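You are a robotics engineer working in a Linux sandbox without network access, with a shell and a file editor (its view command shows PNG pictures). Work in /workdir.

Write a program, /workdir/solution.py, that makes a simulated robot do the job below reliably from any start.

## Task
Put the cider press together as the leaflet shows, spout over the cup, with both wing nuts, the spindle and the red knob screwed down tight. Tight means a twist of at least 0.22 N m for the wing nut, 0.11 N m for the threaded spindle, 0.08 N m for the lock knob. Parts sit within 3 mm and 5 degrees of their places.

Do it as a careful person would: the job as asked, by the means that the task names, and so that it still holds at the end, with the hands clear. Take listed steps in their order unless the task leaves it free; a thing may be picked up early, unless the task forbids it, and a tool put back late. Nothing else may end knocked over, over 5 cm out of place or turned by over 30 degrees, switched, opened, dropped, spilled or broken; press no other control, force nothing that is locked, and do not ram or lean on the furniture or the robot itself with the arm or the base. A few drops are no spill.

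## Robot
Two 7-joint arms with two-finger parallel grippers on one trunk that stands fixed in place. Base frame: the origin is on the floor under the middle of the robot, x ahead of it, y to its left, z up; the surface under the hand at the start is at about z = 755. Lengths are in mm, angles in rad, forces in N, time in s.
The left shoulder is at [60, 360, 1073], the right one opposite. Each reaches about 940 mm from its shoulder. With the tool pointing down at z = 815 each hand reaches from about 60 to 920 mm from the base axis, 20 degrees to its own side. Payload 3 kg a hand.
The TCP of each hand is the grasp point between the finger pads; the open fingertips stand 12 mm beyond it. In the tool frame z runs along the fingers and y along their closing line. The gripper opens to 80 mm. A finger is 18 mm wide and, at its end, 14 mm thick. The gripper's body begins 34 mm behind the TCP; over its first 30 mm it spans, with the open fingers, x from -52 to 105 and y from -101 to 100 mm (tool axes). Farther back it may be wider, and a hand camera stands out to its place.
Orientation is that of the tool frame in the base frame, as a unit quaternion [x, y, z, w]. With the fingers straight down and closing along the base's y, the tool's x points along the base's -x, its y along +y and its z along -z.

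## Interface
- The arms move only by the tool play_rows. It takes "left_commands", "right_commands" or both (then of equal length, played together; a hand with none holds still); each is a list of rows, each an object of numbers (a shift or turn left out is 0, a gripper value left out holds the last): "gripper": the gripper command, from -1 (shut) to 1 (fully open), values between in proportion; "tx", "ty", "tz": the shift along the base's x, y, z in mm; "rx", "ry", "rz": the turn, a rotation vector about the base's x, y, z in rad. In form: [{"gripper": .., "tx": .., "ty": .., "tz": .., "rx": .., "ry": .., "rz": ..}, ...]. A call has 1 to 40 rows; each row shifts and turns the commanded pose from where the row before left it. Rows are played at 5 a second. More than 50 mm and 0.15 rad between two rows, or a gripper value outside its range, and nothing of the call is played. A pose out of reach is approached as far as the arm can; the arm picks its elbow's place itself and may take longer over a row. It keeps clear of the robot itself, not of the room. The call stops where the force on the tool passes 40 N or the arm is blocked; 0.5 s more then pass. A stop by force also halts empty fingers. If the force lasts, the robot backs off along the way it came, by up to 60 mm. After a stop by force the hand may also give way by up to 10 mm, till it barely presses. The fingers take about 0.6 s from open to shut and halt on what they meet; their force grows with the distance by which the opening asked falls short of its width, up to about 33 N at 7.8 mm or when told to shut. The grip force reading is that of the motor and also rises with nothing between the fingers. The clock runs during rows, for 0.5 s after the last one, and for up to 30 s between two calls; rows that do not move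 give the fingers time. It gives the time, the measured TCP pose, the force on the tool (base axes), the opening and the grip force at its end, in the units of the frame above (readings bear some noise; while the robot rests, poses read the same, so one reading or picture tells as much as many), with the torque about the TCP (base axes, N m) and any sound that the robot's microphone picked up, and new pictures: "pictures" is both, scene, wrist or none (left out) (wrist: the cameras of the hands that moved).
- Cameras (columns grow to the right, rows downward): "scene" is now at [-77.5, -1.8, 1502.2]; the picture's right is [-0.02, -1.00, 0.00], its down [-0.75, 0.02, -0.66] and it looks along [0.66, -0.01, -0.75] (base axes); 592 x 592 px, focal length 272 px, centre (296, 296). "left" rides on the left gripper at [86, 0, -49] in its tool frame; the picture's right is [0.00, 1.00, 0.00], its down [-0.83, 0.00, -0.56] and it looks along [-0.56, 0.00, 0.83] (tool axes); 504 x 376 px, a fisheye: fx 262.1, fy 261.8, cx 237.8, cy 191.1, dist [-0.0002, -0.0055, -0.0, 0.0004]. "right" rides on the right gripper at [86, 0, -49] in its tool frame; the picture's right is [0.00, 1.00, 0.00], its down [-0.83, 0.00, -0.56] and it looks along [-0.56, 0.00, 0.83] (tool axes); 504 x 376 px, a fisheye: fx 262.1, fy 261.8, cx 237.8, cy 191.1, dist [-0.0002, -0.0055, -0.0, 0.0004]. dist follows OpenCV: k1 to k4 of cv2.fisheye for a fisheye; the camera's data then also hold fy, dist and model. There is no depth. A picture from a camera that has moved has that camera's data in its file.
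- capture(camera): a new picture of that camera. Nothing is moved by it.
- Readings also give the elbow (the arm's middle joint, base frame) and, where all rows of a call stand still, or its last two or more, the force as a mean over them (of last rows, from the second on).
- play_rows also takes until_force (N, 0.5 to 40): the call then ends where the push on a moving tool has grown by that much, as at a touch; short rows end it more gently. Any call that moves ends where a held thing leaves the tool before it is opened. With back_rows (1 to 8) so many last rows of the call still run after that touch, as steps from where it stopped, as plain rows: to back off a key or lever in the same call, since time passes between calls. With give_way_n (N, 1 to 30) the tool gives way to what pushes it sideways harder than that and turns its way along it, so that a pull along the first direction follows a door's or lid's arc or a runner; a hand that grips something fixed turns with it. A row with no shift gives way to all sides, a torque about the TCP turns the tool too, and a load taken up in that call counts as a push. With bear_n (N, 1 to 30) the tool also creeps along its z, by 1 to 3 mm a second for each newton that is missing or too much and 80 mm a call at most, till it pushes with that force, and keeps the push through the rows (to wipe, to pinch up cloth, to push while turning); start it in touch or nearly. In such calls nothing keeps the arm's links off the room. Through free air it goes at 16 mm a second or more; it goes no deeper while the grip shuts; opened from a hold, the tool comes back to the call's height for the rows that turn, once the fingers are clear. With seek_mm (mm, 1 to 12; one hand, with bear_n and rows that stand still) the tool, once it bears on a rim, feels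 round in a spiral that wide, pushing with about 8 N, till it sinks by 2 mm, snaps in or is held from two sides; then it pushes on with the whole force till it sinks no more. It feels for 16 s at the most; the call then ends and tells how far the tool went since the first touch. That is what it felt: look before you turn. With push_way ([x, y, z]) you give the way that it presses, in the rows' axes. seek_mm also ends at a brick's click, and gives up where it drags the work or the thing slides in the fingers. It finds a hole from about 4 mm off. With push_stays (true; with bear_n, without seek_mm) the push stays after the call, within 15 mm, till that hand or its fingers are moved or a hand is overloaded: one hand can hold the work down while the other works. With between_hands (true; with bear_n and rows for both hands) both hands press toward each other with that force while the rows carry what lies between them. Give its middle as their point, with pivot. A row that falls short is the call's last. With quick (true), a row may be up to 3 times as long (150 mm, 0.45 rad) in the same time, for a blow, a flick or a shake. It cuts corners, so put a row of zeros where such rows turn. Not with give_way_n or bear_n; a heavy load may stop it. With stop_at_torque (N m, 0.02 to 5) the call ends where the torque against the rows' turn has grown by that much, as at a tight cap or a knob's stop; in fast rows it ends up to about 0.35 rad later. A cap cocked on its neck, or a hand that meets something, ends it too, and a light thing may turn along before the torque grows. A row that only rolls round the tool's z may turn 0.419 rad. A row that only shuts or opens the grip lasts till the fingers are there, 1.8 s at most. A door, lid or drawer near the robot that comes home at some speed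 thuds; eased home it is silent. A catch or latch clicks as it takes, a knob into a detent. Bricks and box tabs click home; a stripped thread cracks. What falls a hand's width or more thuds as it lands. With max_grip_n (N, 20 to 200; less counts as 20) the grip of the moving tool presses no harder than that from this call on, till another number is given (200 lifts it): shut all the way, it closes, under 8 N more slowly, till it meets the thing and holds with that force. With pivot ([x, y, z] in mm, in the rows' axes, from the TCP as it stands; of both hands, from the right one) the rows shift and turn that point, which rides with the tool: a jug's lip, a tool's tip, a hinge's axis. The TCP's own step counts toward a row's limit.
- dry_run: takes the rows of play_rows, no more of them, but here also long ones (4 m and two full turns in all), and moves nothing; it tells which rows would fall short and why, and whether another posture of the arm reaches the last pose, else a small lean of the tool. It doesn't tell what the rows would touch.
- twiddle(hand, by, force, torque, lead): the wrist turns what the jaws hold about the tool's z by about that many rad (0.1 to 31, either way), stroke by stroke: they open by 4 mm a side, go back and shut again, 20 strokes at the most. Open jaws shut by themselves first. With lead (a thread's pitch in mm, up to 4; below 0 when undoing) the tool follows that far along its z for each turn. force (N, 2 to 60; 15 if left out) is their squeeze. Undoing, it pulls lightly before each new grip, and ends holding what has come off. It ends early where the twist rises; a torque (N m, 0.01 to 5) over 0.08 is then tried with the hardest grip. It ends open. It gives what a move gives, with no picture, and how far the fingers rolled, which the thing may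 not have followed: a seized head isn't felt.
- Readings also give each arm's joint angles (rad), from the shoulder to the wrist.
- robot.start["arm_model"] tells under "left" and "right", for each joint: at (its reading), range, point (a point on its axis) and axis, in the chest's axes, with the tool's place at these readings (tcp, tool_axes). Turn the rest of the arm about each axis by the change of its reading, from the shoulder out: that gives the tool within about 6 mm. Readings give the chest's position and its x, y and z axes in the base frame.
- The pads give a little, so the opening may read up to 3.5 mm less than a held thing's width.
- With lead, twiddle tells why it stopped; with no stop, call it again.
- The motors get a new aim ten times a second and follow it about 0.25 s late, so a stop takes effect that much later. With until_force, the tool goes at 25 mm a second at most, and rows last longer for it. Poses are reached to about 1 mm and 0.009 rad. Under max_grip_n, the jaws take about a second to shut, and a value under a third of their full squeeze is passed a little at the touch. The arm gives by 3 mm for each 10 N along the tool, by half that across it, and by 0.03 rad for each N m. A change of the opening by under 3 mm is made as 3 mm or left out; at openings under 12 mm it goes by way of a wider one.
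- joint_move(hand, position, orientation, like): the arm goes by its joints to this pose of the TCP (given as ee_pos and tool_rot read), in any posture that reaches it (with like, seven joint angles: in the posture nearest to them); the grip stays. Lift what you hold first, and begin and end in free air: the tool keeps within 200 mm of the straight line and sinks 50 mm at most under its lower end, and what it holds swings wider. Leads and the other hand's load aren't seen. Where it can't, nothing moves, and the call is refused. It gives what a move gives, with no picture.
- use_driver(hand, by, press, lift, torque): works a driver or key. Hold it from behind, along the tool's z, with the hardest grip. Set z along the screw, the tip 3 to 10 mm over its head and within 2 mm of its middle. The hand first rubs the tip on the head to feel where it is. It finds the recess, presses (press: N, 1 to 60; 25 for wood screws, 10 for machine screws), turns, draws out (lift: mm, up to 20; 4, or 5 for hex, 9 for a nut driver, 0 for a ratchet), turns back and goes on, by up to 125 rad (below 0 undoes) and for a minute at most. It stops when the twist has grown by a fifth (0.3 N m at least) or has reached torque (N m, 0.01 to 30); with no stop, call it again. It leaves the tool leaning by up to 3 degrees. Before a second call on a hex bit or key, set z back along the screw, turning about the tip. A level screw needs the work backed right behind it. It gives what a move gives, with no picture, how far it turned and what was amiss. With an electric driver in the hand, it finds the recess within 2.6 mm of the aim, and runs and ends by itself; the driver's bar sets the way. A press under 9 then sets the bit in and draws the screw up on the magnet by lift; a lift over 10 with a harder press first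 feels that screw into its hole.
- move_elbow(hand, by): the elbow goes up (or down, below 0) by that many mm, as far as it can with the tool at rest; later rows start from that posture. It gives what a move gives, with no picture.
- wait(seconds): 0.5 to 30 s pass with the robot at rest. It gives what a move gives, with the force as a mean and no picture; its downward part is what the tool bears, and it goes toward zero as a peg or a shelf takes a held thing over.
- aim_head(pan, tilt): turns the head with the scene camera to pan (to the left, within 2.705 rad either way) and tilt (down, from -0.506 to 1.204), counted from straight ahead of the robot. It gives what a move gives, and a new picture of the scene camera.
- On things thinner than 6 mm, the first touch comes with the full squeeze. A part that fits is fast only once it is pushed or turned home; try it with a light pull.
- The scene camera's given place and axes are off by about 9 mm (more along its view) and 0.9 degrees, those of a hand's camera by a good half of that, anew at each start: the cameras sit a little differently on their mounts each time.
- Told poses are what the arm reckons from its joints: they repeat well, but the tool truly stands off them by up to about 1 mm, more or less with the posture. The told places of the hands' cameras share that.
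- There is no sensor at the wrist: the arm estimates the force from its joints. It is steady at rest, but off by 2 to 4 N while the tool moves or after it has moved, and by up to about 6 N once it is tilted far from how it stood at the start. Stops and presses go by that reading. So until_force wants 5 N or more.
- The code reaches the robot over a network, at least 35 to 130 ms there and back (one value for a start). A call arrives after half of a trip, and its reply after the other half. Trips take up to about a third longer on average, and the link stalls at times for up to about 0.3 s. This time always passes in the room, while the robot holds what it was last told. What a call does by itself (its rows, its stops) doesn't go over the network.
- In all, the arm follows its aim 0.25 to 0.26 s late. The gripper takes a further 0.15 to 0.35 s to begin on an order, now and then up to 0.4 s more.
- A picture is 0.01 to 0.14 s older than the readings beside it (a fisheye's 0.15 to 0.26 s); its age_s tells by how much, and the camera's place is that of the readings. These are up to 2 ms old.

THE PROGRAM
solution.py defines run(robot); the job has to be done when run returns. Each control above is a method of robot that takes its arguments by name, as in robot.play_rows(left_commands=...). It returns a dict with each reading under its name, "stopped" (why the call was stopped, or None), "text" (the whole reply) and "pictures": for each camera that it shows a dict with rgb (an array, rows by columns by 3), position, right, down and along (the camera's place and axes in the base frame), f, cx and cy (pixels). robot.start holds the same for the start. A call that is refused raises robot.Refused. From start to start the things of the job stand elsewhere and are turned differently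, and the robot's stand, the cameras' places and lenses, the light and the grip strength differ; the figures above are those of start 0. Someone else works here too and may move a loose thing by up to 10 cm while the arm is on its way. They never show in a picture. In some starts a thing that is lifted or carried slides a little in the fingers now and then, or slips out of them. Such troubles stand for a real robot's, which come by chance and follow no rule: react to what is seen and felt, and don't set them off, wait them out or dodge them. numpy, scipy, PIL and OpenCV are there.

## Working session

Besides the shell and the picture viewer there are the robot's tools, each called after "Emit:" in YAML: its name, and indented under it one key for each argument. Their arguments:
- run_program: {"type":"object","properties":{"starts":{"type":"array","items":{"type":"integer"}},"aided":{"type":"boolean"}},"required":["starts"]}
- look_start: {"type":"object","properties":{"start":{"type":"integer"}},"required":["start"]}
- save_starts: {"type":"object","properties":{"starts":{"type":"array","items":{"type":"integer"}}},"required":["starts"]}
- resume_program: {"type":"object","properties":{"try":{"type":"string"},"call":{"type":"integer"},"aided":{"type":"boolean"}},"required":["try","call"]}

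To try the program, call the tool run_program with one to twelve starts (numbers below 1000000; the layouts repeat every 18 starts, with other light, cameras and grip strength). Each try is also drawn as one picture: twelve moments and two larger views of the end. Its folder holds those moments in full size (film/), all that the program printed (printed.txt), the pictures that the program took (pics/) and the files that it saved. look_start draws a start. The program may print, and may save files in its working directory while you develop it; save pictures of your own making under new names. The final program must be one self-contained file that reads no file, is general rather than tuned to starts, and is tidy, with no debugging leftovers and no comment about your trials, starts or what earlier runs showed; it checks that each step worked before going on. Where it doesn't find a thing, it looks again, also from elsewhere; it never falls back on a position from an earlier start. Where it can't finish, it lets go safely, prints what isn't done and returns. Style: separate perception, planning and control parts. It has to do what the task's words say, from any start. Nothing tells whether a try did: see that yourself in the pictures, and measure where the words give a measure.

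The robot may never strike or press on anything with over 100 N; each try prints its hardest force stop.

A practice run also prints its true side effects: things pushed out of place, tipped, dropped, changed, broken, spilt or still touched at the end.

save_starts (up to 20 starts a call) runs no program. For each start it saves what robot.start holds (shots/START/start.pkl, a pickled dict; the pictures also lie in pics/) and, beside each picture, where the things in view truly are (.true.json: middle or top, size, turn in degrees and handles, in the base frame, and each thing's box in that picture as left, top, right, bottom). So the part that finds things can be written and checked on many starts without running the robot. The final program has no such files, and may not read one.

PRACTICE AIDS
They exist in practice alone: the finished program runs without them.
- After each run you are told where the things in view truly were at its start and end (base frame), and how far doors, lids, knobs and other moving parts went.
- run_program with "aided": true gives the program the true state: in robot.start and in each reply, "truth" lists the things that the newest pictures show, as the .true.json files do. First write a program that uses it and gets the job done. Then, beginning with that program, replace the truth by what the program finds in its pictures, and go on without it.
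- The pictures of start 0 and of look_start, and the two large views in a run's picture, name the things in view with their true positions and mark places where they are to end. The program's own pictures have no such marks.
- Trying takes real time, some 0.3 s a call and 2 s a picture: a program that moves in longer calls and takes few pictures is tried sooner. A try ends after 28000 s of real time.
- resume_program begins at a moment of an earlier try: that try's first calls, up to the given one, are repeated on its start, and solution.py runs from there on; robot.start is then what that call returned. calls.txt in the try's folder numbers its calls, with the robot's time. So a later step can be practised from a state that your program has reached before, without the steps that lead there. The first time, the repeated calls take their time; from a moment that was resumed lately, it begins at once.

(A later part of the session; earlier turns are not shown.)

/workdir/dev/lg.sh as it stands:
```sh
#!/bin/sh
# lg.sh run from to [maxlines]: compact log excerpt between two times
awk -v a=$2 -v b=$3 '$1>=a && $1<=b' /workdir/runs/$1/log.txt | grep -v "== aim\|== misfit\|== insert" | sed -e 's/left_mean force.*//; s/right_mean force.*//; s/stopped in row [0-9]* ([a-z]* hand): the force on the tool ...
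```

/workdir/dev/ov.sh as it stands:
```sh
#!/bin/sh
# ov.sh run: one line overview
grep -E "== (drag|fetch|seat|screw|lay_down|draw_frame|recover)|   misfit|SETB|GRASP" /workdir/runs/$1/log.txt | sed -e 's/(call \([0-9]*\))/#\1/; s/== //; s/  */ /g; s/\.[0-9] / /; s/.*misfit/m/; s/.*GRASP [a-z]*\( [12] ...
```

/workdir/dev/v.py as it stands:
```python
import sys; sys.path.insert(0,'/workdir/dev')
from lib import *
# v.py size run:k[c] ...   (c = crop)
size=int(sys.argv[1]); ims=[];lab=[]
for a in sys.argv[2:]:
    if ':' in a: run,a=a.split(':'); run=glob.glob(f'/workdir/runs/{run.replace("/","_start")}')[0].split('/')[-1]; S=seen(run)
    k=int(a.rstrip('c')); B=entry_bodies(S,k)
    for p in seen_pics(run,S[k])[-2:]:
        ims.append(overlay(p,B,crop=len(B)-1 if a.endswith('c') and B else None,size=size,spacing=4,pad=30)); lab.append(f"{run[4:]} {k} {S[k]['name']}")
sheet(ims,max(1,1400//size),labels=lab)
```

```bash
cd /workdir; for n in 1 2 3 6 9 10 13; do echo "--- $n"; sh dev/ov.sh 031_start$n | sed 's/.*seat beam/seat beam/; s/stopped[^|]*|/STOP|/g; s/ [0-9]* recover #[0-9]*|//g; s/SETBACK the/!/g; s/ w[0-9.]* o[0-9.]*//g; s/ out\[[^|]*|/|/g' | cut -c1-1350; done
```

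```text
--- 1
seat beam #236|m 0.2 0.4| 389 fetch nut 1 #255|G right seat=False cost6.2 [ 1. -13.9 0. 0. ]| 418 lay_down nut 1 #275| 426 fetch nut 1 #280|G right cost8.0 [-90 1 0]| 449 seat nut 1 #299|m 0.4 1.8| 467 screw nut 1 #315|m 0.1 0.3| 576 fetch nut 2 #382|G right cost9.0 [90 0 0]| 611 seat nut 2 #404|m 0.8 1.5| 632 screw nut 2 #423|m 0.7 1.3| 746 fetch spindle #494|G right cost8.8 [-70 1 0]| 770 SETBACK a move was STOP| 771 fetch spindle #513|G right cost9.0 [-80 1 0]| 800 seat spindle #533|m 0.4 0.2| 818 screw spindle #546|m 2.0 3.5| 849 fetch wheel #568|G right cost4.0 [0 0 0]| 886 seat wheel #587| 915 ! wheel does not go in| 917 seat wheel #607| 935 ! wheel does not go in| 937 seat wheel #620| 956 ! wheel does not go in| 958 lay_down wheel #633| 968 fetch wheel #638|G right cost4.2 [0 0 0]| 989 SETBACK a move was STOP| 991 fetch wheel #655|G right cost4.6 [0 0 0]|1024 SETBACK a move was STOP|1024 recover #670|1026 fetch wheel #673|G right cost6.1 [20 0 0]|1049 seat wheel #693|1073 ! wheel does not go in|1073 recover #705|1075 seat wheel #707|1099 ! wheel does not go in|1099 recover #721|1101 seat wheel #723|1126 ! wheel does not go in|1126 recover #741|1128 lay_down wheel #743|1137 fetch wheel #748|G right cost4.6 [0 1 0]|1157 seat wheel #766|1180 ! wheel does not go in|1180 recover #778|1182 seat wheel #780|1201 ! wheel does not 
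--- 2
seat beam #265|m 1.1 0.1| 384 fetch nut 1 #284|G right seat=False cost5.1 [1.7 0. 0. 0. ]| 411 SETBACK a move was STOP| 414 fetch nut 1 #303|G right cost8.6 [-90 1 0]| 438 seat nut 1 #321|m 0.2 1.7| 456 screw nut 1 #336|m 0.1 1.3| 575 fetch nut 2 #409|G right cost12.8 [70 0 0]| 601 ! fingers missed the nut 2| 604 fetch nut 2 #433|G right seat=False cost12.3 [ 4.3 19.2 45. 0. ]| 641 lay_down nut 2 #455| 646 SETBACK a move was STOP| 648 lay_down nut 2 #459| 658 fetch nut 2 #464|G left seat=False cost5.0 [5.4 0. 0. 0. ]| 705 lay_down nut 2 #486| 711 fetch nut 2 #491|G left cost4.7 [20 0 0]| 740 seat nut 2 #512|m 0.4 0.4| 760 screw nut 2 #531|m 0.3 0.7| 874 fetch spindle #601|G right cost6.0 [-30 1 0]| 903 seat spindle #622|m 0.8 1.8| 931 screw spindle #636|1034 ! spindle does not draw tight|1034 recover #692|1038 screw spindle #696|1136 ! spindle does not draw tight|1136 recover #752|1140 screw spindle #756|1239 ! spindle does not draw tight|1239 recover #812|1244 screw spindle #816|1339 ! spindle does not draw tight|1339 recover #872|1343 screw spindle #876|1439 ! spindle does not draw tight|1439 recover #932|1443 screw spindle #936|1546 ! spindle does not draw tight|1546 recover #992|1549 screw spindle #995|1643 ! spindle does not draw tight|1643 recover #1051|1647 screw spindle #1055|
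--- 3
seat beam #246|m 0.5 0.7| 396 fetch nut 1 #261|G right seat=False cost6.5 [ 7.5 19.2 0. 0. ]| 420 ! fingers missed the nut 1| 422 fetch nut 1 #280|G right cost5.6 [-90 1 0]| 451 seat nut 1 #299|m 0.3 2.5| 466 screw nut 1 #311|m 0.5 1.2| 588 fetch nut 2 #386|G right cost12.8 [-110 1 0]| 626 seat nut 2 #409|m 0.3 1.1| 650 screw nut 2 #429|m 0.5 0.7| 769 fetch spindle #501|G right seat=False cost9.0 [ 4.3 20. 15. 0. ]| 805 lay_down spindle #523| 819 fetch spindle #529|G left cost8.1 [-100 1 0]| 841 ! spindle has moved| 842 fetch spindle #545|G left cost9.0 [-100 1 0]| 860 ! spindle has moved| 861 fetch spindle #559|G left cost8.3 [-100 1 0]| 879 ! spindle has moved| 879 fetch spindle #573|G left cost8.9 [-100 1 0]| 898 ! spindle has moved| 899 fetch spindle #587|G left cost8.5 [-100 1 0]| 916 ! spindle has moved| 917 fetch spindle #601|G left cost9.1 [-100 1 0]| 935 ! spindle has moved| 937 fetch spindle #616|G left cost8.4 [-100 1 0]| 955 ! spindle has moved| 956 fetch spindle #630|G left cost10.1 [-100 1 0]| 974 ! spindle has moved| 976 fetch spindle #645|G left cost8.7 [-100 1 0]| 994 ! spindle has moved| 995 fetch spindle #659|G left cost9.0 [-100 1 0]|1013 ! spindle has moved|1013 recover #672|1014 fetch spindle #673|G left cost8.4 [-100 1 0]|1032 ! spindle has moved|1032 recover #686|1033 fetch spindle #687|G left cost9.0 [-1
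--- 6
seat beam #238|m 0.3 0.4| 358 fetch nut 1 #251|G right seat=False cost8.1 [ 3.3 13.9 0. 0. ]| 391 SETBACK a move was STOP| 394 fetch nut 1 #272|G right seat=False cost11.6 [ 6.6 -19.2 0. 0. ]| 425 ! fingers missed the nut 1| 428 fetch nut 1 #294|G None| 436 drag nut 1 #301| 474 fetch nut 1 #315|G None| 492 drag nut 1 #328| 531 fetch nut 1 #342|G right cost6.8 [-20 1 0]| 570 seat nut 1 #370|m 0.4 1.3| 586 screw nut 1 #386|m 1.0 0.7| 696 fetch nut 2 #454|G right cost8.1 [90 0 0]| 721 seat nut 2 #474| 736 ! nut 2 has slipped out| 739 fetch nut 2 #491| 874 ! nut 2 is not to be found| 876 fetch nut 2 #568|1008 ! nut 2 is not to be found|1008 recover #643|1010 fetch nut 2 #644|1146 ! nut 2 is not to be found|1146 recover #719|1148 fetch nut 2 #720|1243 ! nut 2 is not to be found|1243 recover #782|1245 fetch nut 2 #783|1344 ! nut 2 is not to be found|1344 recover #846|1346 fetch nut 2 #847|1444 ! nut 2 is not to be found|1444 recover #910|1446 fetch nut 2 #911|1544 ! nut 2 is not to be found|1544 recover #974|1546 fetch nut 2 #975|1642 ! nut 2 is not to be found|1642 recover #1038|1644 fetch nut 2 #1039|1742 ! nut 2 is not to be found|1742 recover #1102|1744 fetch nut 2 #1103|1841 ! nut 2 is not to be found|1841 recover #1166|1843 fetch nut 2 #1167|1943 ! nut 2 is not to be found|1943 recover #1230|1944 fetch nut 2 #1231|2041 ! nut 2 i
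--- 9
seat beam #290|m 0.9 0.4| 407 fetch nut 1 #302|G right cost6.3 [-90 1 0]| 439 seat nut 1 #322|m 0.6 0.7| 461 screw nut 1 #341|m 0.7 1.2| 579 fetch nut 2 #414|G right seat=False cost7.4 [ 6.9 -19.2 0. 0. ]| 603 SETBACK a move was STOP| 605 fetch nut 2 #433|G right seat=False cost7.6 [ 1.6 0. 15. 12. ]| 637 ! nut 2 has moved| 638 fetch nut 2 #451|G right cost11.4 [-40 1 0]| 665 seat nut 2 #470| 669 SETBACK a move was STOP| 670 fetch nut 2 #473| 788 ! nut 2 is not to be found| 790 fetch nut 2 #547| 884 ! nut 2 is not to be found| 886 fetch nut 2 #609|1017 ! nut 2 is not to be found|1017 recover #684|1020 fetch nut 2 #685|1118 ! nut 2 is not to be found|1118 recover #746|1120 fetch nut 2 #747|1252 ! nut 2 is not to be found|1252 recover #822|1254 fetch nut 2 #823|1354 ! nut 2 is not to be found|1354 recover #884|1357 fetch nut 2 #885|1482 ! nut 2 is not to be found|1482 recover #960|1485 fetch nut 2 #961|1583 ! nut 2 is not to be found|1583 recover #1022|1586 fetch nut 2 #1023|1715 ! nut 2 is not to be found|1715 recover #1098|1717 fetch nut 2 #1099|1815 ! nut 2 is not to be found|1815 recover #1160|1818 fetch nut 2 #1161|1945 ! nut 2 is not to be found|1945 recover #1236|1949 fetch nut 2 #1237|
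--- 10
seat beam #268|m 1.1 0.1| 431 fetch nut 1 #287|G left seat=False cost6.8 [6.2 0. 0. 0. ]| 470 lay_down nut 1 #308| 478 fetch nut 1 #313|G left cost10.0 [-100 1 0]| 506 seat nut 1 #335|m 0.5 0.7| 520 screw nut 1 #347|m 0.3 1.2| 636 fetch nut 2 #417|G right cost9.5 [-50 1 0]| 666 seat nut 2 #438|m 0.7 1.3| 685 screw nut 2 #457|m 0.5 1.5| 796 fetch spindle #525|G right cost7.2 [90 0 0]| 825 seat spindle #545|m 0.8 0.8| 842 screw spindle #557| 953 ! spindle does not draw tight| 956 screw spindle #619|1065 ! spindle does not draw tight|1065 recover #675|1068 screw spindle #679|1180 ! spindle does not draw tight|1180 recover #735|1184 screw spindle #739|1297 ! spindle does not draw tight|1297 recover #795|1301 screw spindle #799|1406 ! spindle does not draw tight|1406 recover #854|1410 screw spindle #858|1518 ! spindle does not draw tight|1518 recover #913|1522 screw spindle #917|1640 ! spindle does not draw tight|1640 recover #973|1644 screw spindle #977|
--- 13
seat beam #212|m 0.8 0.9| 316 fetch nut 1 #224|G right cost5.6 [80 0 0]| 341 seat nut 1 #245|m 0.4 0.9| 354 screw nut 1 #257|m 0.3 1.2| 478 fetch nut 2 #341|G None| 486 drag nut 2 #348| 519 fetch nut 2 #361|G None| 544 drag nut 2 #377| 576 fetch nut 2 #391|G None| 587 drag nut 2 #399| 620 fetch nut 2 #413|G None| 634 drag nut 2 #420| 665 fetch nut 2 #433|G None| 675 drag nut 2 #440| 704 fetch nut 2 #453|G right seat=False cost16.3 [ 2.3 13.9 -15. 12. ]| 742 lay_down nut 2 #476| 753 fetch nut 2 #482|G left cost5.2 [-90 1 0]| 781 seat nut 2 #503|m 0.4 0.5| 805 screw nut 2 #523|m 0.3 0.5| 930 fetch spindle #605|G right seat=False cost15.2 [ 6.9 -32.4 -15. 0. ]| 961 ! fingers missed the spindle| 964 fetch spindle #624|G right seat=False cost13.1 [ 6.4 -44.9 0. -12. ]| 991 ! fingers missed the spindle| 994 fetch spindle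 #643|G right seat=False cost13.6 [ 6.3 -44.9 0. -12. ]|1022 ! fingers missed the spindle|1022 recover #659|1025 fetch spindle #662|G right seat=False cost15.2 [ 6.8 -32.4 -15. 0. ]|1053 ! fingers missed the spindle|1053 recover #678|1057 fetch spindle #681|G right seat=False cost16.0 [ 3.8 20. 45. 0. ]|1089 lay_down spindle #700|1104 fetch spindle #706|G left cost5.1 [80 0 0]|1133 seat spindle #726|m 0.3 0.2|1154 screw spindle #744|1255 ! spindle does not draw tight|1255 recover #801|1259 screw spindle #805|1374 ! spi
```

```bash
cd /workdir; tw(){ awk -v a=$2 -v b=$3 '$1>=a && $1<=b' runs/031_start$1/log.txt | grep -E "play" | awk '{r="";z="";t="";o=""; for(i=1;i<=NF;i++){ if($i~/^Tz/)t=substr($i,3); if($i~/^o[0-9]/)o=$i}; s=($0~/stop_at_torque/)?"S":(($0~/ R /)?"r":"g"); x=($0~/stopped/)?"!":""; printf "%s%s%s ",s,x,t; if(s=="S") printf "(%s) ",o}'; echo; }; echo 1; tw 1 818 849; echo 2; tw 2 931 1034;tw 2 1038 1136;  echo 10; tw 10 842 953; tw 10 956 1065; echo 13; tw 13 1154 1255; tw 13 1259 1374;  tw 13 1374 1500; echo knob; tw 13 1500 1700; sh dev/ov.sh 031_start13 | sed 's/.*seat spindle//'; sh dev/lg.sh 031_start1 826 849 30 160
```

```text
1
g0.28 g0.18 g0.1 r0.03 r0.13 g0.35 g0.32 S0.23 (o25.5) g0.26 r0.04 g0.01 S0.23 (o25.1) g0.22 g-0.02 
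2
g-0.12 g-0.03 g-0.02 r-0.03 r-0.01 g-0.01 g-0.08 S-0.07 (o25.5) g0.0 r0.06 g-0.02 S0.04 (o24.9) g0.05 r0.02 g0.03 S0.04 (o25.5) g0.03 r0.01 g0.1 S-0.02 (o24.9) g-0.03 r0.0 g-0.03 S0.09 (o25.5) g0.03 r-0.01 g-0.05 S-0.09 (o24.9) g-0.11 r0.06 g-0.03 S-0.02 (o25.5) g0.01 r-0.08 g-0.05 S-0.01 (o24.9) g0.02 r0.05 g-0.04 S!0.11 (o25.2) g0.09 r-0.03 g-0.15 S!0.09 (o25.2) g0.03 r0.02 g0.08 S!-0.02 (o25.5) g-0.03 r0.12 
g-0.06 g-0.08 g0.06 g0.0 r-0.03 r-0.02 g0.0 g0.03 S0.28 (o24.3) g0.02 r0.06 g0.09 S0.07 (o24.6) g-0.12 r-0.05 g-0.18 S!-0.01 (o24.9) g-0.02 r0.07 g0.12 S0.0 (o24.6) g-0.09 r0.0 g0.08 S0.06 (o24.9) g0.01 r-0.03 g0.01 S!-0.03 (o24.9) g0.02 r-0.02 g0.03 S!-0.11 (o24.9) g-0.03 r0.0 g-0.05 S!0.1 (o25.2) g0.02 r0.01 g0.02 S!0.11 (o24.9) g-0.01 r-0.01 g0.08 S0.08 (o24.6) g0.04 r0.05 g0.07 S!-0.05 (o25.2) g0.0 
10
g0.0 g-0.13 g-0.03 r-0.07 r-0.19 g-0.02 g-0.05 S-0.17 (o25.5) g-0.14 r-0.12 g-0.2 S0.03 (o24.9) g0.05 r-0.05 g-0.05 S-0.22 (o25.2) g-0.1 r-0.22 g-0.16 S-0.03 (o25.2) g-0.01 r-0.28 g-0.25 S-0.19 (o24.9) g-0.16 r-0.09 g-0.08 S0.12 (o25.5) g0.15 r-0.14 g-0.12 S-0.01 (o24.9) g-0.04 r0.03 g0.0 S0.02 (o25.2) g0.0 r-0.06 g-0.21 S!-0.19 (o24.9) g-0.17 r-0.09 g-0.05 S0.08 (o24.9) g-0.23 r0.02 g-0.02 S0.36 (o24.9) g0.04 r-0.15 
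g-0.24 g-0.24 g-0.19 g-0.2 r-0.14 r-0.27 g0.11 g0.11 S-0.01 (o24.9) g-0.12 r-0.17 g-0.03 S0.1 (o24.6) g-0.04 r-0.01 g-0.01 S-0.04 (o24.6) g-0.22 r-0.08 g-0.18 S!-0.06 (o24.9) g-0.1 r-0.05 g-0.03 S-0.08 (o24.6) g-0.06 r-0.15 g-0.2 S!-0.21 (o25.2) g-0.16 r-0.18 g-0.26 S!0.01 (o24.9) g-0.07 r-0.15 g-0.18 S!-0.14 (o24.9) g-0.09 r-0.1 g-0.14 S-0.04 (o24.9) g-0.11 r0.07 g-0.09 S0.13 (o24.6) g-0.15 r-0.09 g-0.18 S0.11 (o24.6) g-0.19 
13
g-0.01 g-0.26 g-0.25 r0.0 r-0.08 g0.14 g0.06 S-0.21 (o25.4) g0.02 r-0.17 g-0.1 S-0.11 (o25.0) g-0.05 r-0.11 g-0.05 S-0.25 (o25.3) g-0.2 r-0.19 g0.05 S-0.04 (o25.3) g-0.1 r0.11 g-0.02 S0.04 (o25.0) g-0.02 r-0.03 g-0.01 S-0.07 (o25.4) g-0.05 r0.01 g0.07 S-0.17 (o24.8) g-0.19 r-0.05 g-0.18 S-0.08 (o25.4) g0.01 r-0.32 g-0.15 S!-0.16 (o25.4) g-0.09 r-0.13 g-0.18 S!0.07 (o25.4) g0.05 r-0.28 g-0.15 S!-0.15 (o25.3) g0.02 
g-0.19 g-0.18 g-0.17 g0.05 r0.09 r0.1 g0.01 g-0.13 S0.29 (o24.5) g-0.05 r-0.01 g-0.06 S0.18 (o24.8) g0.05 r-0.08 g-0.09 S-0.07 (o24.8) g-0.01 r-0.18 g0.01 S-0.07 (o24.8) g-0.06 r-0.07 g-0.12 S!-0.21 (o25.3) g-0.12 r-0.16 g-0.06 S0.1 (o24.8) g-0.15 r-0.06 g0.04 S-0.01 (o24.8) g0.02 r-0.09 g-0.08 S0.23 (o25.0) g-0.15 r-0.1 g-0.05 S-0.04 (o25.0) g0.01 r-0.06 g-0.11 S!-0.18 (o25.4) g-0.17 r0.01 g-0.14 S!-0.08 (o25.4) g-0.12 
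r-0.1 g-0.05 g0.08 g-0.06 g-0.14 g-0.15 g-0.1 g-0.11 r-0.1 r-0.09 g0.04 g0.07 S-0.08 (o24.5) g-0.11 r-0.15 g-0.12 S-0.11 (o24.5) g-0.18 r-0.07 g-0.11 S0.23 (o24.8) g-0.1 r-0.05 g-0.12 S0.25 (o24.8) g0.05 g0.06 g0.31 g0.37 g0.49 g0.48 g0.19 g0.19 r0.21 g!0.18 g!0.1 g0.1 g0.26 
knob
g0.35 g0.23 g0.19 g0.19 g0.15 r0.29 r0.3 r0.17 g0.17 g!0.28 g0.28 g0.2 g-0.18 g-0.09 g-0.11 r-0.19 r-0.1 g0.05 g0.02 S-0.17 (o28.5) g-0.2 r-0.26 g-0.15 S-0.21 (o29.0) g-0.2 r0.01 g-0.05 S-0.18 (o28.5) g-0.1 r-0.16 g-0.04 S-0.13 (o28.8) g-0.07 r-0.08 g-0.06 S-0.42 (o29.0) g-0.22 r-0.13 g-0.09 S-0.01 (o29.0) g-0.1 r-0.13 g-0.16 S0.04 (o29.1) g-0.21 g-0.18 
 #726|m 0.3 0.2|1154 screw spindle #744|1255 SETBACK the spindle does not draw tight|1255 recover #801|1259 screw spindle #805|1374 SETBACK the spindle does not draw tight|1374 recover #861|1378 screw spindle #865|m 0.6 1.0|1433 fetch wheel #894|G right cost5.3 [10 0 0] w60.7 o70.6|1477 seat wheel #914|m 0.5 1.2|1498 fetch knob #930|G right cost3.3 [10 0 0] w29.9 o44.8|1525 seat knob #949|m 0.9 0.3|1544 screw knob #968|m 1.3 1.4|
 826.2 [177] press frame p[109] [664.3 -119.2 877.8] y-0.6 t0.0 c1.1 e0.53 s0.5 err[-3.7 0.8 0.8] tilt0
 827.3 #552 play r [0.3 0.3 0.3] -> [699. -119.3 1040.9] F[-1. 1. -1.1] Tz0.18 o36.5 stops so far: 1, the hardest at 40 N
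 828.3 [178] press frame p[110] [664.4 -119.3 877.9] y-0.6 t0.0 c1.2 e0.52 s0.4 err[-3.6 0.7 0.9] tilt0
 829.4 #555 play r [0.2 0.4 0.2] -> [700.4 -118.3 1041.9] F[-0.4 1.2 -0.8] Tz0.1 o36.5 stops so far: 1, the hardest at 40 N
 830.4 #556 play r R [0. 0. -45.5] -> [699.7 -118. 1041.] F[1.2 1.7 -0.5] Tz0.03 o36.5 stops so far: 1, the hardest at 40 N
 833.3 #557 play r R [0. 0. 263.6] -> [699.6 -118.7 1042.] F[-0.6 0.3 0.6] Tz0.13 o36.5 stops so far: 1, the hardest at 40 N
 834.8 #558 play r [0. 0. -24.] until_force -> [700.1 -118.7 1017.3] F[-0.7 1.2 -1.7] Tz0.35 o36.5 stops so far: 1, the hardest at 40 N
 834.8 == wind right spindle (call 558)
 836.0 #559 play r -> [700.2 -118.8 1017.4] F[-0.6 1.1 -1.5] Tz0.32 o25.5 
 839.0 #560 play r [0. 0. -1.2] R [0. 0. -253.7] stop_at_torque -> [699.8 -119.1 1016.1] F[0.2 1.2 0.4] Tz0.23 o25.5 stops so far: 1, the hardest at 40 N
 840.1 #561 play r -> [699.8 -119.1 1016.1] F[0.4 1. 0.5] Tz0.26 o36.5 
 842.9 #562 play r R [0. 0. 251.6] -> [699.9 -119.2 1016.2] F[0.8 2.1 -0.1] Tz0.04 o36.5 stops so far: 1, the hardest at 40 N
 843.9 #563 play r -> [700.2 -118.8 1016.] F[2.3 1.1 0.5] Tz0.01 o25.5 
 846.6 #564 play r [0. 0. -1.2] R [0. 0. -251.6] stop_at_torque -> [699.4 -118.5 1014.9] F[0.8 0.8 0.] Tz0.23 o25.1 stops so far: 1, the hardest at 40 N
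 847.8 #565 play r -> [699.4 -118.5 1014.9] F[0.3 1.1 0.] Tz0.22 o36.1 
 848.8 #566 play r [0. 0. 45.] -> [699.6 -118.3 1060.6] F[0.5 1.1 -1.] Tz-0.02 o36.1 stops so far: 1, the hardest at 40 N
```

```bash
cd /workdir; grep -ih "crack\|sound\|thud\|click" runs/031_start*/log.txt | sed 's/.*q7=[-0-9.]*//' | sort | uniq -c | cut -c1-150 | head; L(){ sh dev/lg.sh 031_start$1 $2 $3 ${4:-14} ${5:-200} | sed 's/stops so far.*N//'; echo; }; L 2 405 412;  L 6 385 392; L 6 419 426;  L 2 596 602; L 2 640 647; L 3 414 421
```

```text
      1  heard: thud stopped (right hand): the held thing left the tool; the commanded pose is now the measured one
 405.0 #293 join r -> [575.2 -181. 838.7] F[1.3 1.6 0.6] Tz0.08 o24.9
 406.1 [118] track nut 1 p[73] [578.1 -179.7 763.1] y96.3 t90.0 c1.8 e0.54 s1.0 err[0.1 -0.7 0.1] tilt90
 407.2 #296 play r [-0. 0.2 -39.6] -> [575.4 -180.9 799.3] F[0.8 0.1 1.] Tz-0.03 o24.9
 408.2 [119] track nut 1 p[74] [578.1 -179.8 763.2] y95.4 t90.0 c1.8 e0.45 s0.9 err[0.1 -0.8 0.2] tilt90
 410.3 #299 play r [-0. 0.2 -32.8] R [0. -0.1 -0.7] until_force -> [575.5 -180.9 767.4] F[-0.1 0. 2.] Tz0.05 o24.9
 411.2 #300 play r -> [575.5 -181.1 767.7] F[0.9 0.5 1.3] Tz-0.06 o13.5 
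 411.2 SETBACK a move was stopped: stopped in row 1 (right hand): the force on the tool passed its limit at 40 N (the readings are from after the stop); the commanded pose is now the measured one
 411.2 == recover (call 300)
 412.0 #301 play r -> [575.4 -181.1 767.7] F[1.1 0.3 0.4] Tz-0.08 o27.3 

 385.9 [110] track nut 1 p[68] [688.2 -273.3 775.] y101.2 t90.0 c1.7 e0.54 s1.1 err[1.2 0.7 -0.] tilt90
 386.9 #265 play r [0.3 0.6 -39.8] -> [671.2 -277.2 809.] F[0.3 0.3 3.2] Tz0.14 o36.0
 388.0 [111] track nut 1 p[69] [688.1 -273.7 775.1] y102.1 t90.0 c1.7 e0.49 s1.0 err[1.1 0.3 0.1] tilt90
 389.9 #268 play r [0.4 -0.6 -32.4] R [0.1 0. 0.8] until_force -> [672.4 -278. 778.6] F[0. -0.6 6.3] Tz0.21 o36.0
 391.2 #269 play r -> [672.9 -277.8 778.6] F[0.3 0. 2.5] Tz0.01 o0.0 
 391.2 SETBACK a move was stopped: stopped in row 1 (right hand): the force on the tool passed its limit at 40 N (the readings are from after the stop); the commanded pose is now the measured one
 391.2 == recover (call 269)

 419.9 [114] track nut 1 p[72] [698.7 -273. 773.9] y-59.8 t122.0 c1.3 e0.43 s0.6 err[0.7 1. -0.1] tilt123
 420.9 #287 play r [-0.3 -1. -39.5] R [-0.1 0.1 0.5] -> [678.6 -281.6 810.4] F[0.4 1.1 0.6] Tz0.12 o18.2 
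 422.0 [115] track nut 1 p[73] [698.9 -273.3 774.] y-59.3 t122.1 c1.6 e0.42 s0.4 err[0.9 0.7 0.] tilt123
 424.0 #290 play r [-0.5 -0.5 -32.6] until_force -> [678.5 -282.1 778.5] F[1.7 1.3 6.] Tz0.13 o18.2 
 425.1 #291 play r -> [678.2 -280.2 778.5] F[-0.7 3.9 5.5] Tz-0.02 o0.0 
 425.1 SETBACK the fingers missed the nut 1
 425.1 == recover (call 291)

 596.0 #425 play r [4.1 12.3 -38.] R [0. -0.3 1.2] -> [732.8 -228.7 811.9] F[-0.1 1. 0.5] Tz0.13 o49.8 
 597.0 [143] track nut 2 p[90] [737.3 -213.5 775.2] y164.3 t90.1 c1.3 e0.45 s0.8 err[0.3 -0.5 0.2] tilt90
 599.5 #428 play r [2.8 9.9 -31.2] R [-0. -0. 0.6] until_force -> [734.9 -220.5 781.7] F[0.6 -0.7 2.1] Tz0.2 o49.8  TOUCH
 600.3 #429 play r [0. 0. 0.7] -> [735. -220.5 783.] F[1.3 -0.5 1.9] Tz0.15 o49.8 
 601.6 #430 play r -> [734.8 -220.1 782.2] F[0. 0.5 0.7] Tz0.0 o0.0 
 601.6 SETBACK the fingers missed the nut 2
 601.6 == recover (call 430)

 640.1 #453 play r [0. 0. 73.] -> [738.3 -205.9 853.7] F[0.7 2. -1.6] Tz-0.03 o3.3 
 641.2 [148] held nut 2 p[95] [748.7 -186.7 848.9] y63.2 t1.5 c1.7 e0.48 s0.4 err[-0.3 -0.7 -1.1] tilt1
 641.2 == lay_down nut 2 (call 455)
 643.7 #456 join r -> [649.6 -226.9 957.7] F[1. -0.5 -1.3] Tz0.18 o3.3 
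 646.4 #457 join r -> [601.3 -111.7 892.4] F[2.1 1.1 -1.2] Tz0.14 o3.3 the right wrist leant on something, up to 19 N  stopped (right hand): the arm was blocked; th
 646.4 SETBACK a move was stopped: stopped (right hand): the arm was blocked; the commanded pose is now the measured one
 646.4 == recover (call 457)

 415.0 #273 play r [-0.1 0.6 -40.] R [0.2 -0.2 1.4] -> [586.6 -47.8 810.1] F[0.8 -1.4 -2.1] Tz-0.01 o18.9
 416.1 [114] track nut 1 p[71] [568.5 -58.6 764.4] y173.8 t87.8 c1.6 e0.56 s1.0 err[-0.5 1.4 -0.6] tilt87
 418.4 #276 play r [-0.1 1.2 -32.5] R [-0.2 0.3 0.7] until_force -> [587. -45.7 779.2] F[-0.1 -2.4 -1.5] Tz-0.09 o18.9 TOUCH
 419.2 #277 play r [0. 0. 0.7] -> [587. -45.7 779.3] F[0. -2.2 -1.9] Tz-0.09 o19.1
 420.4 #278 play r -> [586.8 -45.7 780.3] F[0.2 -1.8 -2.7] Tz-0.09 o0.0 
 420.4 SETBACK the fingers missed the nut 1
 420.4 == recover (call 278)
```

```bash
cd /workdir; python3 dev/v.py 280 031/2:119c 031/6:111c 115c 031/2:143c 031/3:114c;  L(){ sh dev/lg.sh 031_start$1 $2 $3 ${4:-14} ${5:-200} | sed 's/stops so far.*N//'; echo; }; L 9 593 604; L 9 655 671 16;  grep "GRASP nut" runs/031_start[2369]/log.txt | cut -c15-120
```

```text
 595.0 #422 play r -> [579.7 -119.7 902.9] F[0.3 -0.4 1.] Tz0.08 o32.0 
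 596.7 #423 join r -> [599.1 -127.7 838.1] F[0.1 0.5 1.] Tz0.07 o32.0
 597.7 [147] track nut 2 p[92] [619.3 -120.7 763.9] y6.7 t90.0 c1.9 e0.53 s1.0 err[1.3 -0.7 -1.1] tilt92
 598.8 #426 play r [0.5 0.1 -40.] -> [599.3 -128.1 797.1] F[-0.2 0.1 0.8] Tz0.06 o32.0
 599.9 [148] track nut 2 p[93] [620. -119.6 764.1] y6.9 t89.9 c1.7 e0.53 s1.0 err[2. 0.4 -0.9] tilt92
 601.8 #429 play r [1.1 1. -31.9] until_force -> [600.6 -127. 767.8] F[-1.5 -0.3 4.2] Tz-0.04 o32.0
 602.8 #430 play r -> [599.5 -126.8 767.8] F[-5.9 -2.8 7.9] Tz0.02 o17.6 
 603.7 #431 play r [0. 0. 85.] -> [600.7 -127.4 800.] F[-0.7 -0.8 -0.2] Tz0.08 o0.0 stopped in row 3 (right hand): the held thing left the tool; the commanded pose is now the measured one
 603.7 SETBACK a move was stopped: stopped in row 3 (right hand): the held thing left the tool; the commanded pose is now the measured one
 603.7 == recover (call 431)

 655.3 #459 join r -> [571.5 12.6 831.9] F[-0.6 -0.3 1.5] Tz-0.3 o46.0
 656.4 [153] track nut 2 p[101] [619.2 19.9 765.8] y115.3 t0.0 c1.9 e0.50 s0.5 err[0.2 -1.1 -0.2] tilt0
 657.5 #462 play r [25.9 4.6 -30.9] R [-0.2 0.2 0.9] -> [596.8 17.8 800.7] F[-0.8 -0.3 1.8] Tz-0.04 o46.0
 658.5 [154] track nut 2 p[102] [619. 20.1 765.9] y114.7 t0.0 c1.5 e0.49 s0.5 err[0. -0.9 -0.1] tilt0
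 660.9 #465 play r [19.5 2.9 -24.2] R [0.2 -0.3 -0.6] until_force -> [615.6 19.9 776.7] F[-0.3 -1.1 1.8] Tz-0.29 o46.0 TOUCH
 661.6 #466 play r [0. 0. 0.7] -> [615.6 19.9 777.6] F[-0.1 -0.8 1.4] Tz-0.3 o46.0
 663.3 #467 play r -> [615.7 20.8 777.6] F[-0.4 -0.3 2.5] Tz-0.23 o39.6 
 664.8 #468 play r [0. 0. 85.] -> [616.3 20. 862.5] F[0.3 -0.9 -0.1] Tz-0.31 o39.6
 665.9 [155] held nut 2 p[103] [619.6 19.8 851.2] y114.8 t2.9 c1.2 e0.49 s0.7 err[0.6 -0.2 1.2] tilt1
 665.9 == seat nut 2 (call 470)
 668.0 #471 join r -> [706.6 44. 1045.3] F[-1.1 -0.5 -0.6] Tz-0.33 o39.6
 669.4 #472 join r -> [751.4 64.1 1034.] F[-1.3 -0.4 0.5] Tz-0.19 o0.0 heard: thud stopped (right hand): the held thing left the tool; the commanded pose is now the measured one
 669.4 SETBACK a move was stopped: stopped (right hand): the held thing left the tool; the commanded pose is now the measured one
 669.4 == recover (call 472)
 670.4 #473 play r -> [751.1 63.9 1034.5] F[-0.1 -1.1 1.] Tz-0.21 o14.0 
 670.4 == fetch nut 2 (call 473)

2/log.txt: 394.1 GRASP nut 1 right seat=False cost5.1 [1.7 0.  0.  0. ] w14.3 o25.3 out[[0.0, 0.0, 85.0]] 
2/log.txt: 421.0 GRASP nut 1 right seat=True cost8.6 [-90   1   0] w39.8 o51.5 out[[0.0, 0.0, 85.0]] 0.4s
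2/log.txt: 585.6 GRASP nut 2 right seat=True cost12.8 [70  0  0] w39.0 o51.5 out[[0.0, 0.0, 73.0]] 0.5s
2/log.txt: 614.1 GRASP nut 2 right seat=False cost12.3 [ 4.3 19.2 45.   0. ] w2.4 o13.4 out[[0.0, 0.0, 73.
2/log.txt: 673.5 GRASP nut 2 left seat=False cost5.0 [5.4 0.  0.  0. ] w16.1 o27.1 out[[0.0, 0.0, 73.0]] 1
2/log.txt: 720.5 GRASP nut 2 left seat=True cost4.7 [20  0  0] w41.0 o51.5 out[[0.0, 0.0, 73.0]] 0.6s
3/log.txt: 406.0 GRASP nut 1 right seat=False cost6.5 [ 7.5 19.2  0.   0. ] w8.4 o19.4 out[[0.0, 0.0, 85.0
3/log.txt: 430.1 GRASP nut 1 right seat=True cost5.6 [-90   1   0] w40.0 o51.5 out[[0.0, 0.0, 85.0]] 0.5s
3/log.txt: 606.5 GRASP nut 2 right seat=True cost12.8 [-110    1    0] w39.8 o51.5 out[[0.0, 0.0, 73.0]] 0
6/log.txt: 371.0 GRASP nut 1 right seat=False cost8.1 [ 3.3 13.9  0.   0. ] w24.8 o35.8 out[[0.0, 0.0, 73.
6/log.txt: 406.1 GRASP nut 1 right seat=False cost11.6 [  6.6 -19.2   0.    0. ] w7.3 o18.3 out[[0.0, 0.0,
6/log.txt: 436.4 GRASP nut 1 None 4.6s
6/log.txt: 492.7 GRASP nut 1 None 4.0s
6/log.txt: 553.8 GRASP nut 1 right seat=True cost6.8 [-20   1   0] w41.0 o51.5 out[[0.0, 0.0, 73.0]] 0.6s
6/log.txt: 705.5 GRASP nut 2 right seat=True cost8.1 [90  0  0] w39.8 o51.5 out[[0.0, 0.0, 73.0]] 1.0s
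9/log.txt: 419.3 GRASP nut 1 right seat=True cost6.3 [-90   1   0] w41.0 o51.5 out[[0.0, 0.0, 85.0]] 0.6s
9/log.txt: 588.8 GRASP nut 2 right seat=False cost7.4 [  6.9 -19.2   0.    0. ] w21.6 o32.6 out[[0.0, 0.0,
9/log.txt: 624.0 GRASP nut 2 right seat=False cost7.6 [ 1.6  0.  15.  12. ] w16.2 o27.2 out[[0.0, 0.0, 90.
9/log.txt: 647.1 GRASP nut 2 right seat=True cost11.4 [-40   1   0] w41.0 o46.5 out[[0.0, 0.0, 85.0]] 0.5s
```

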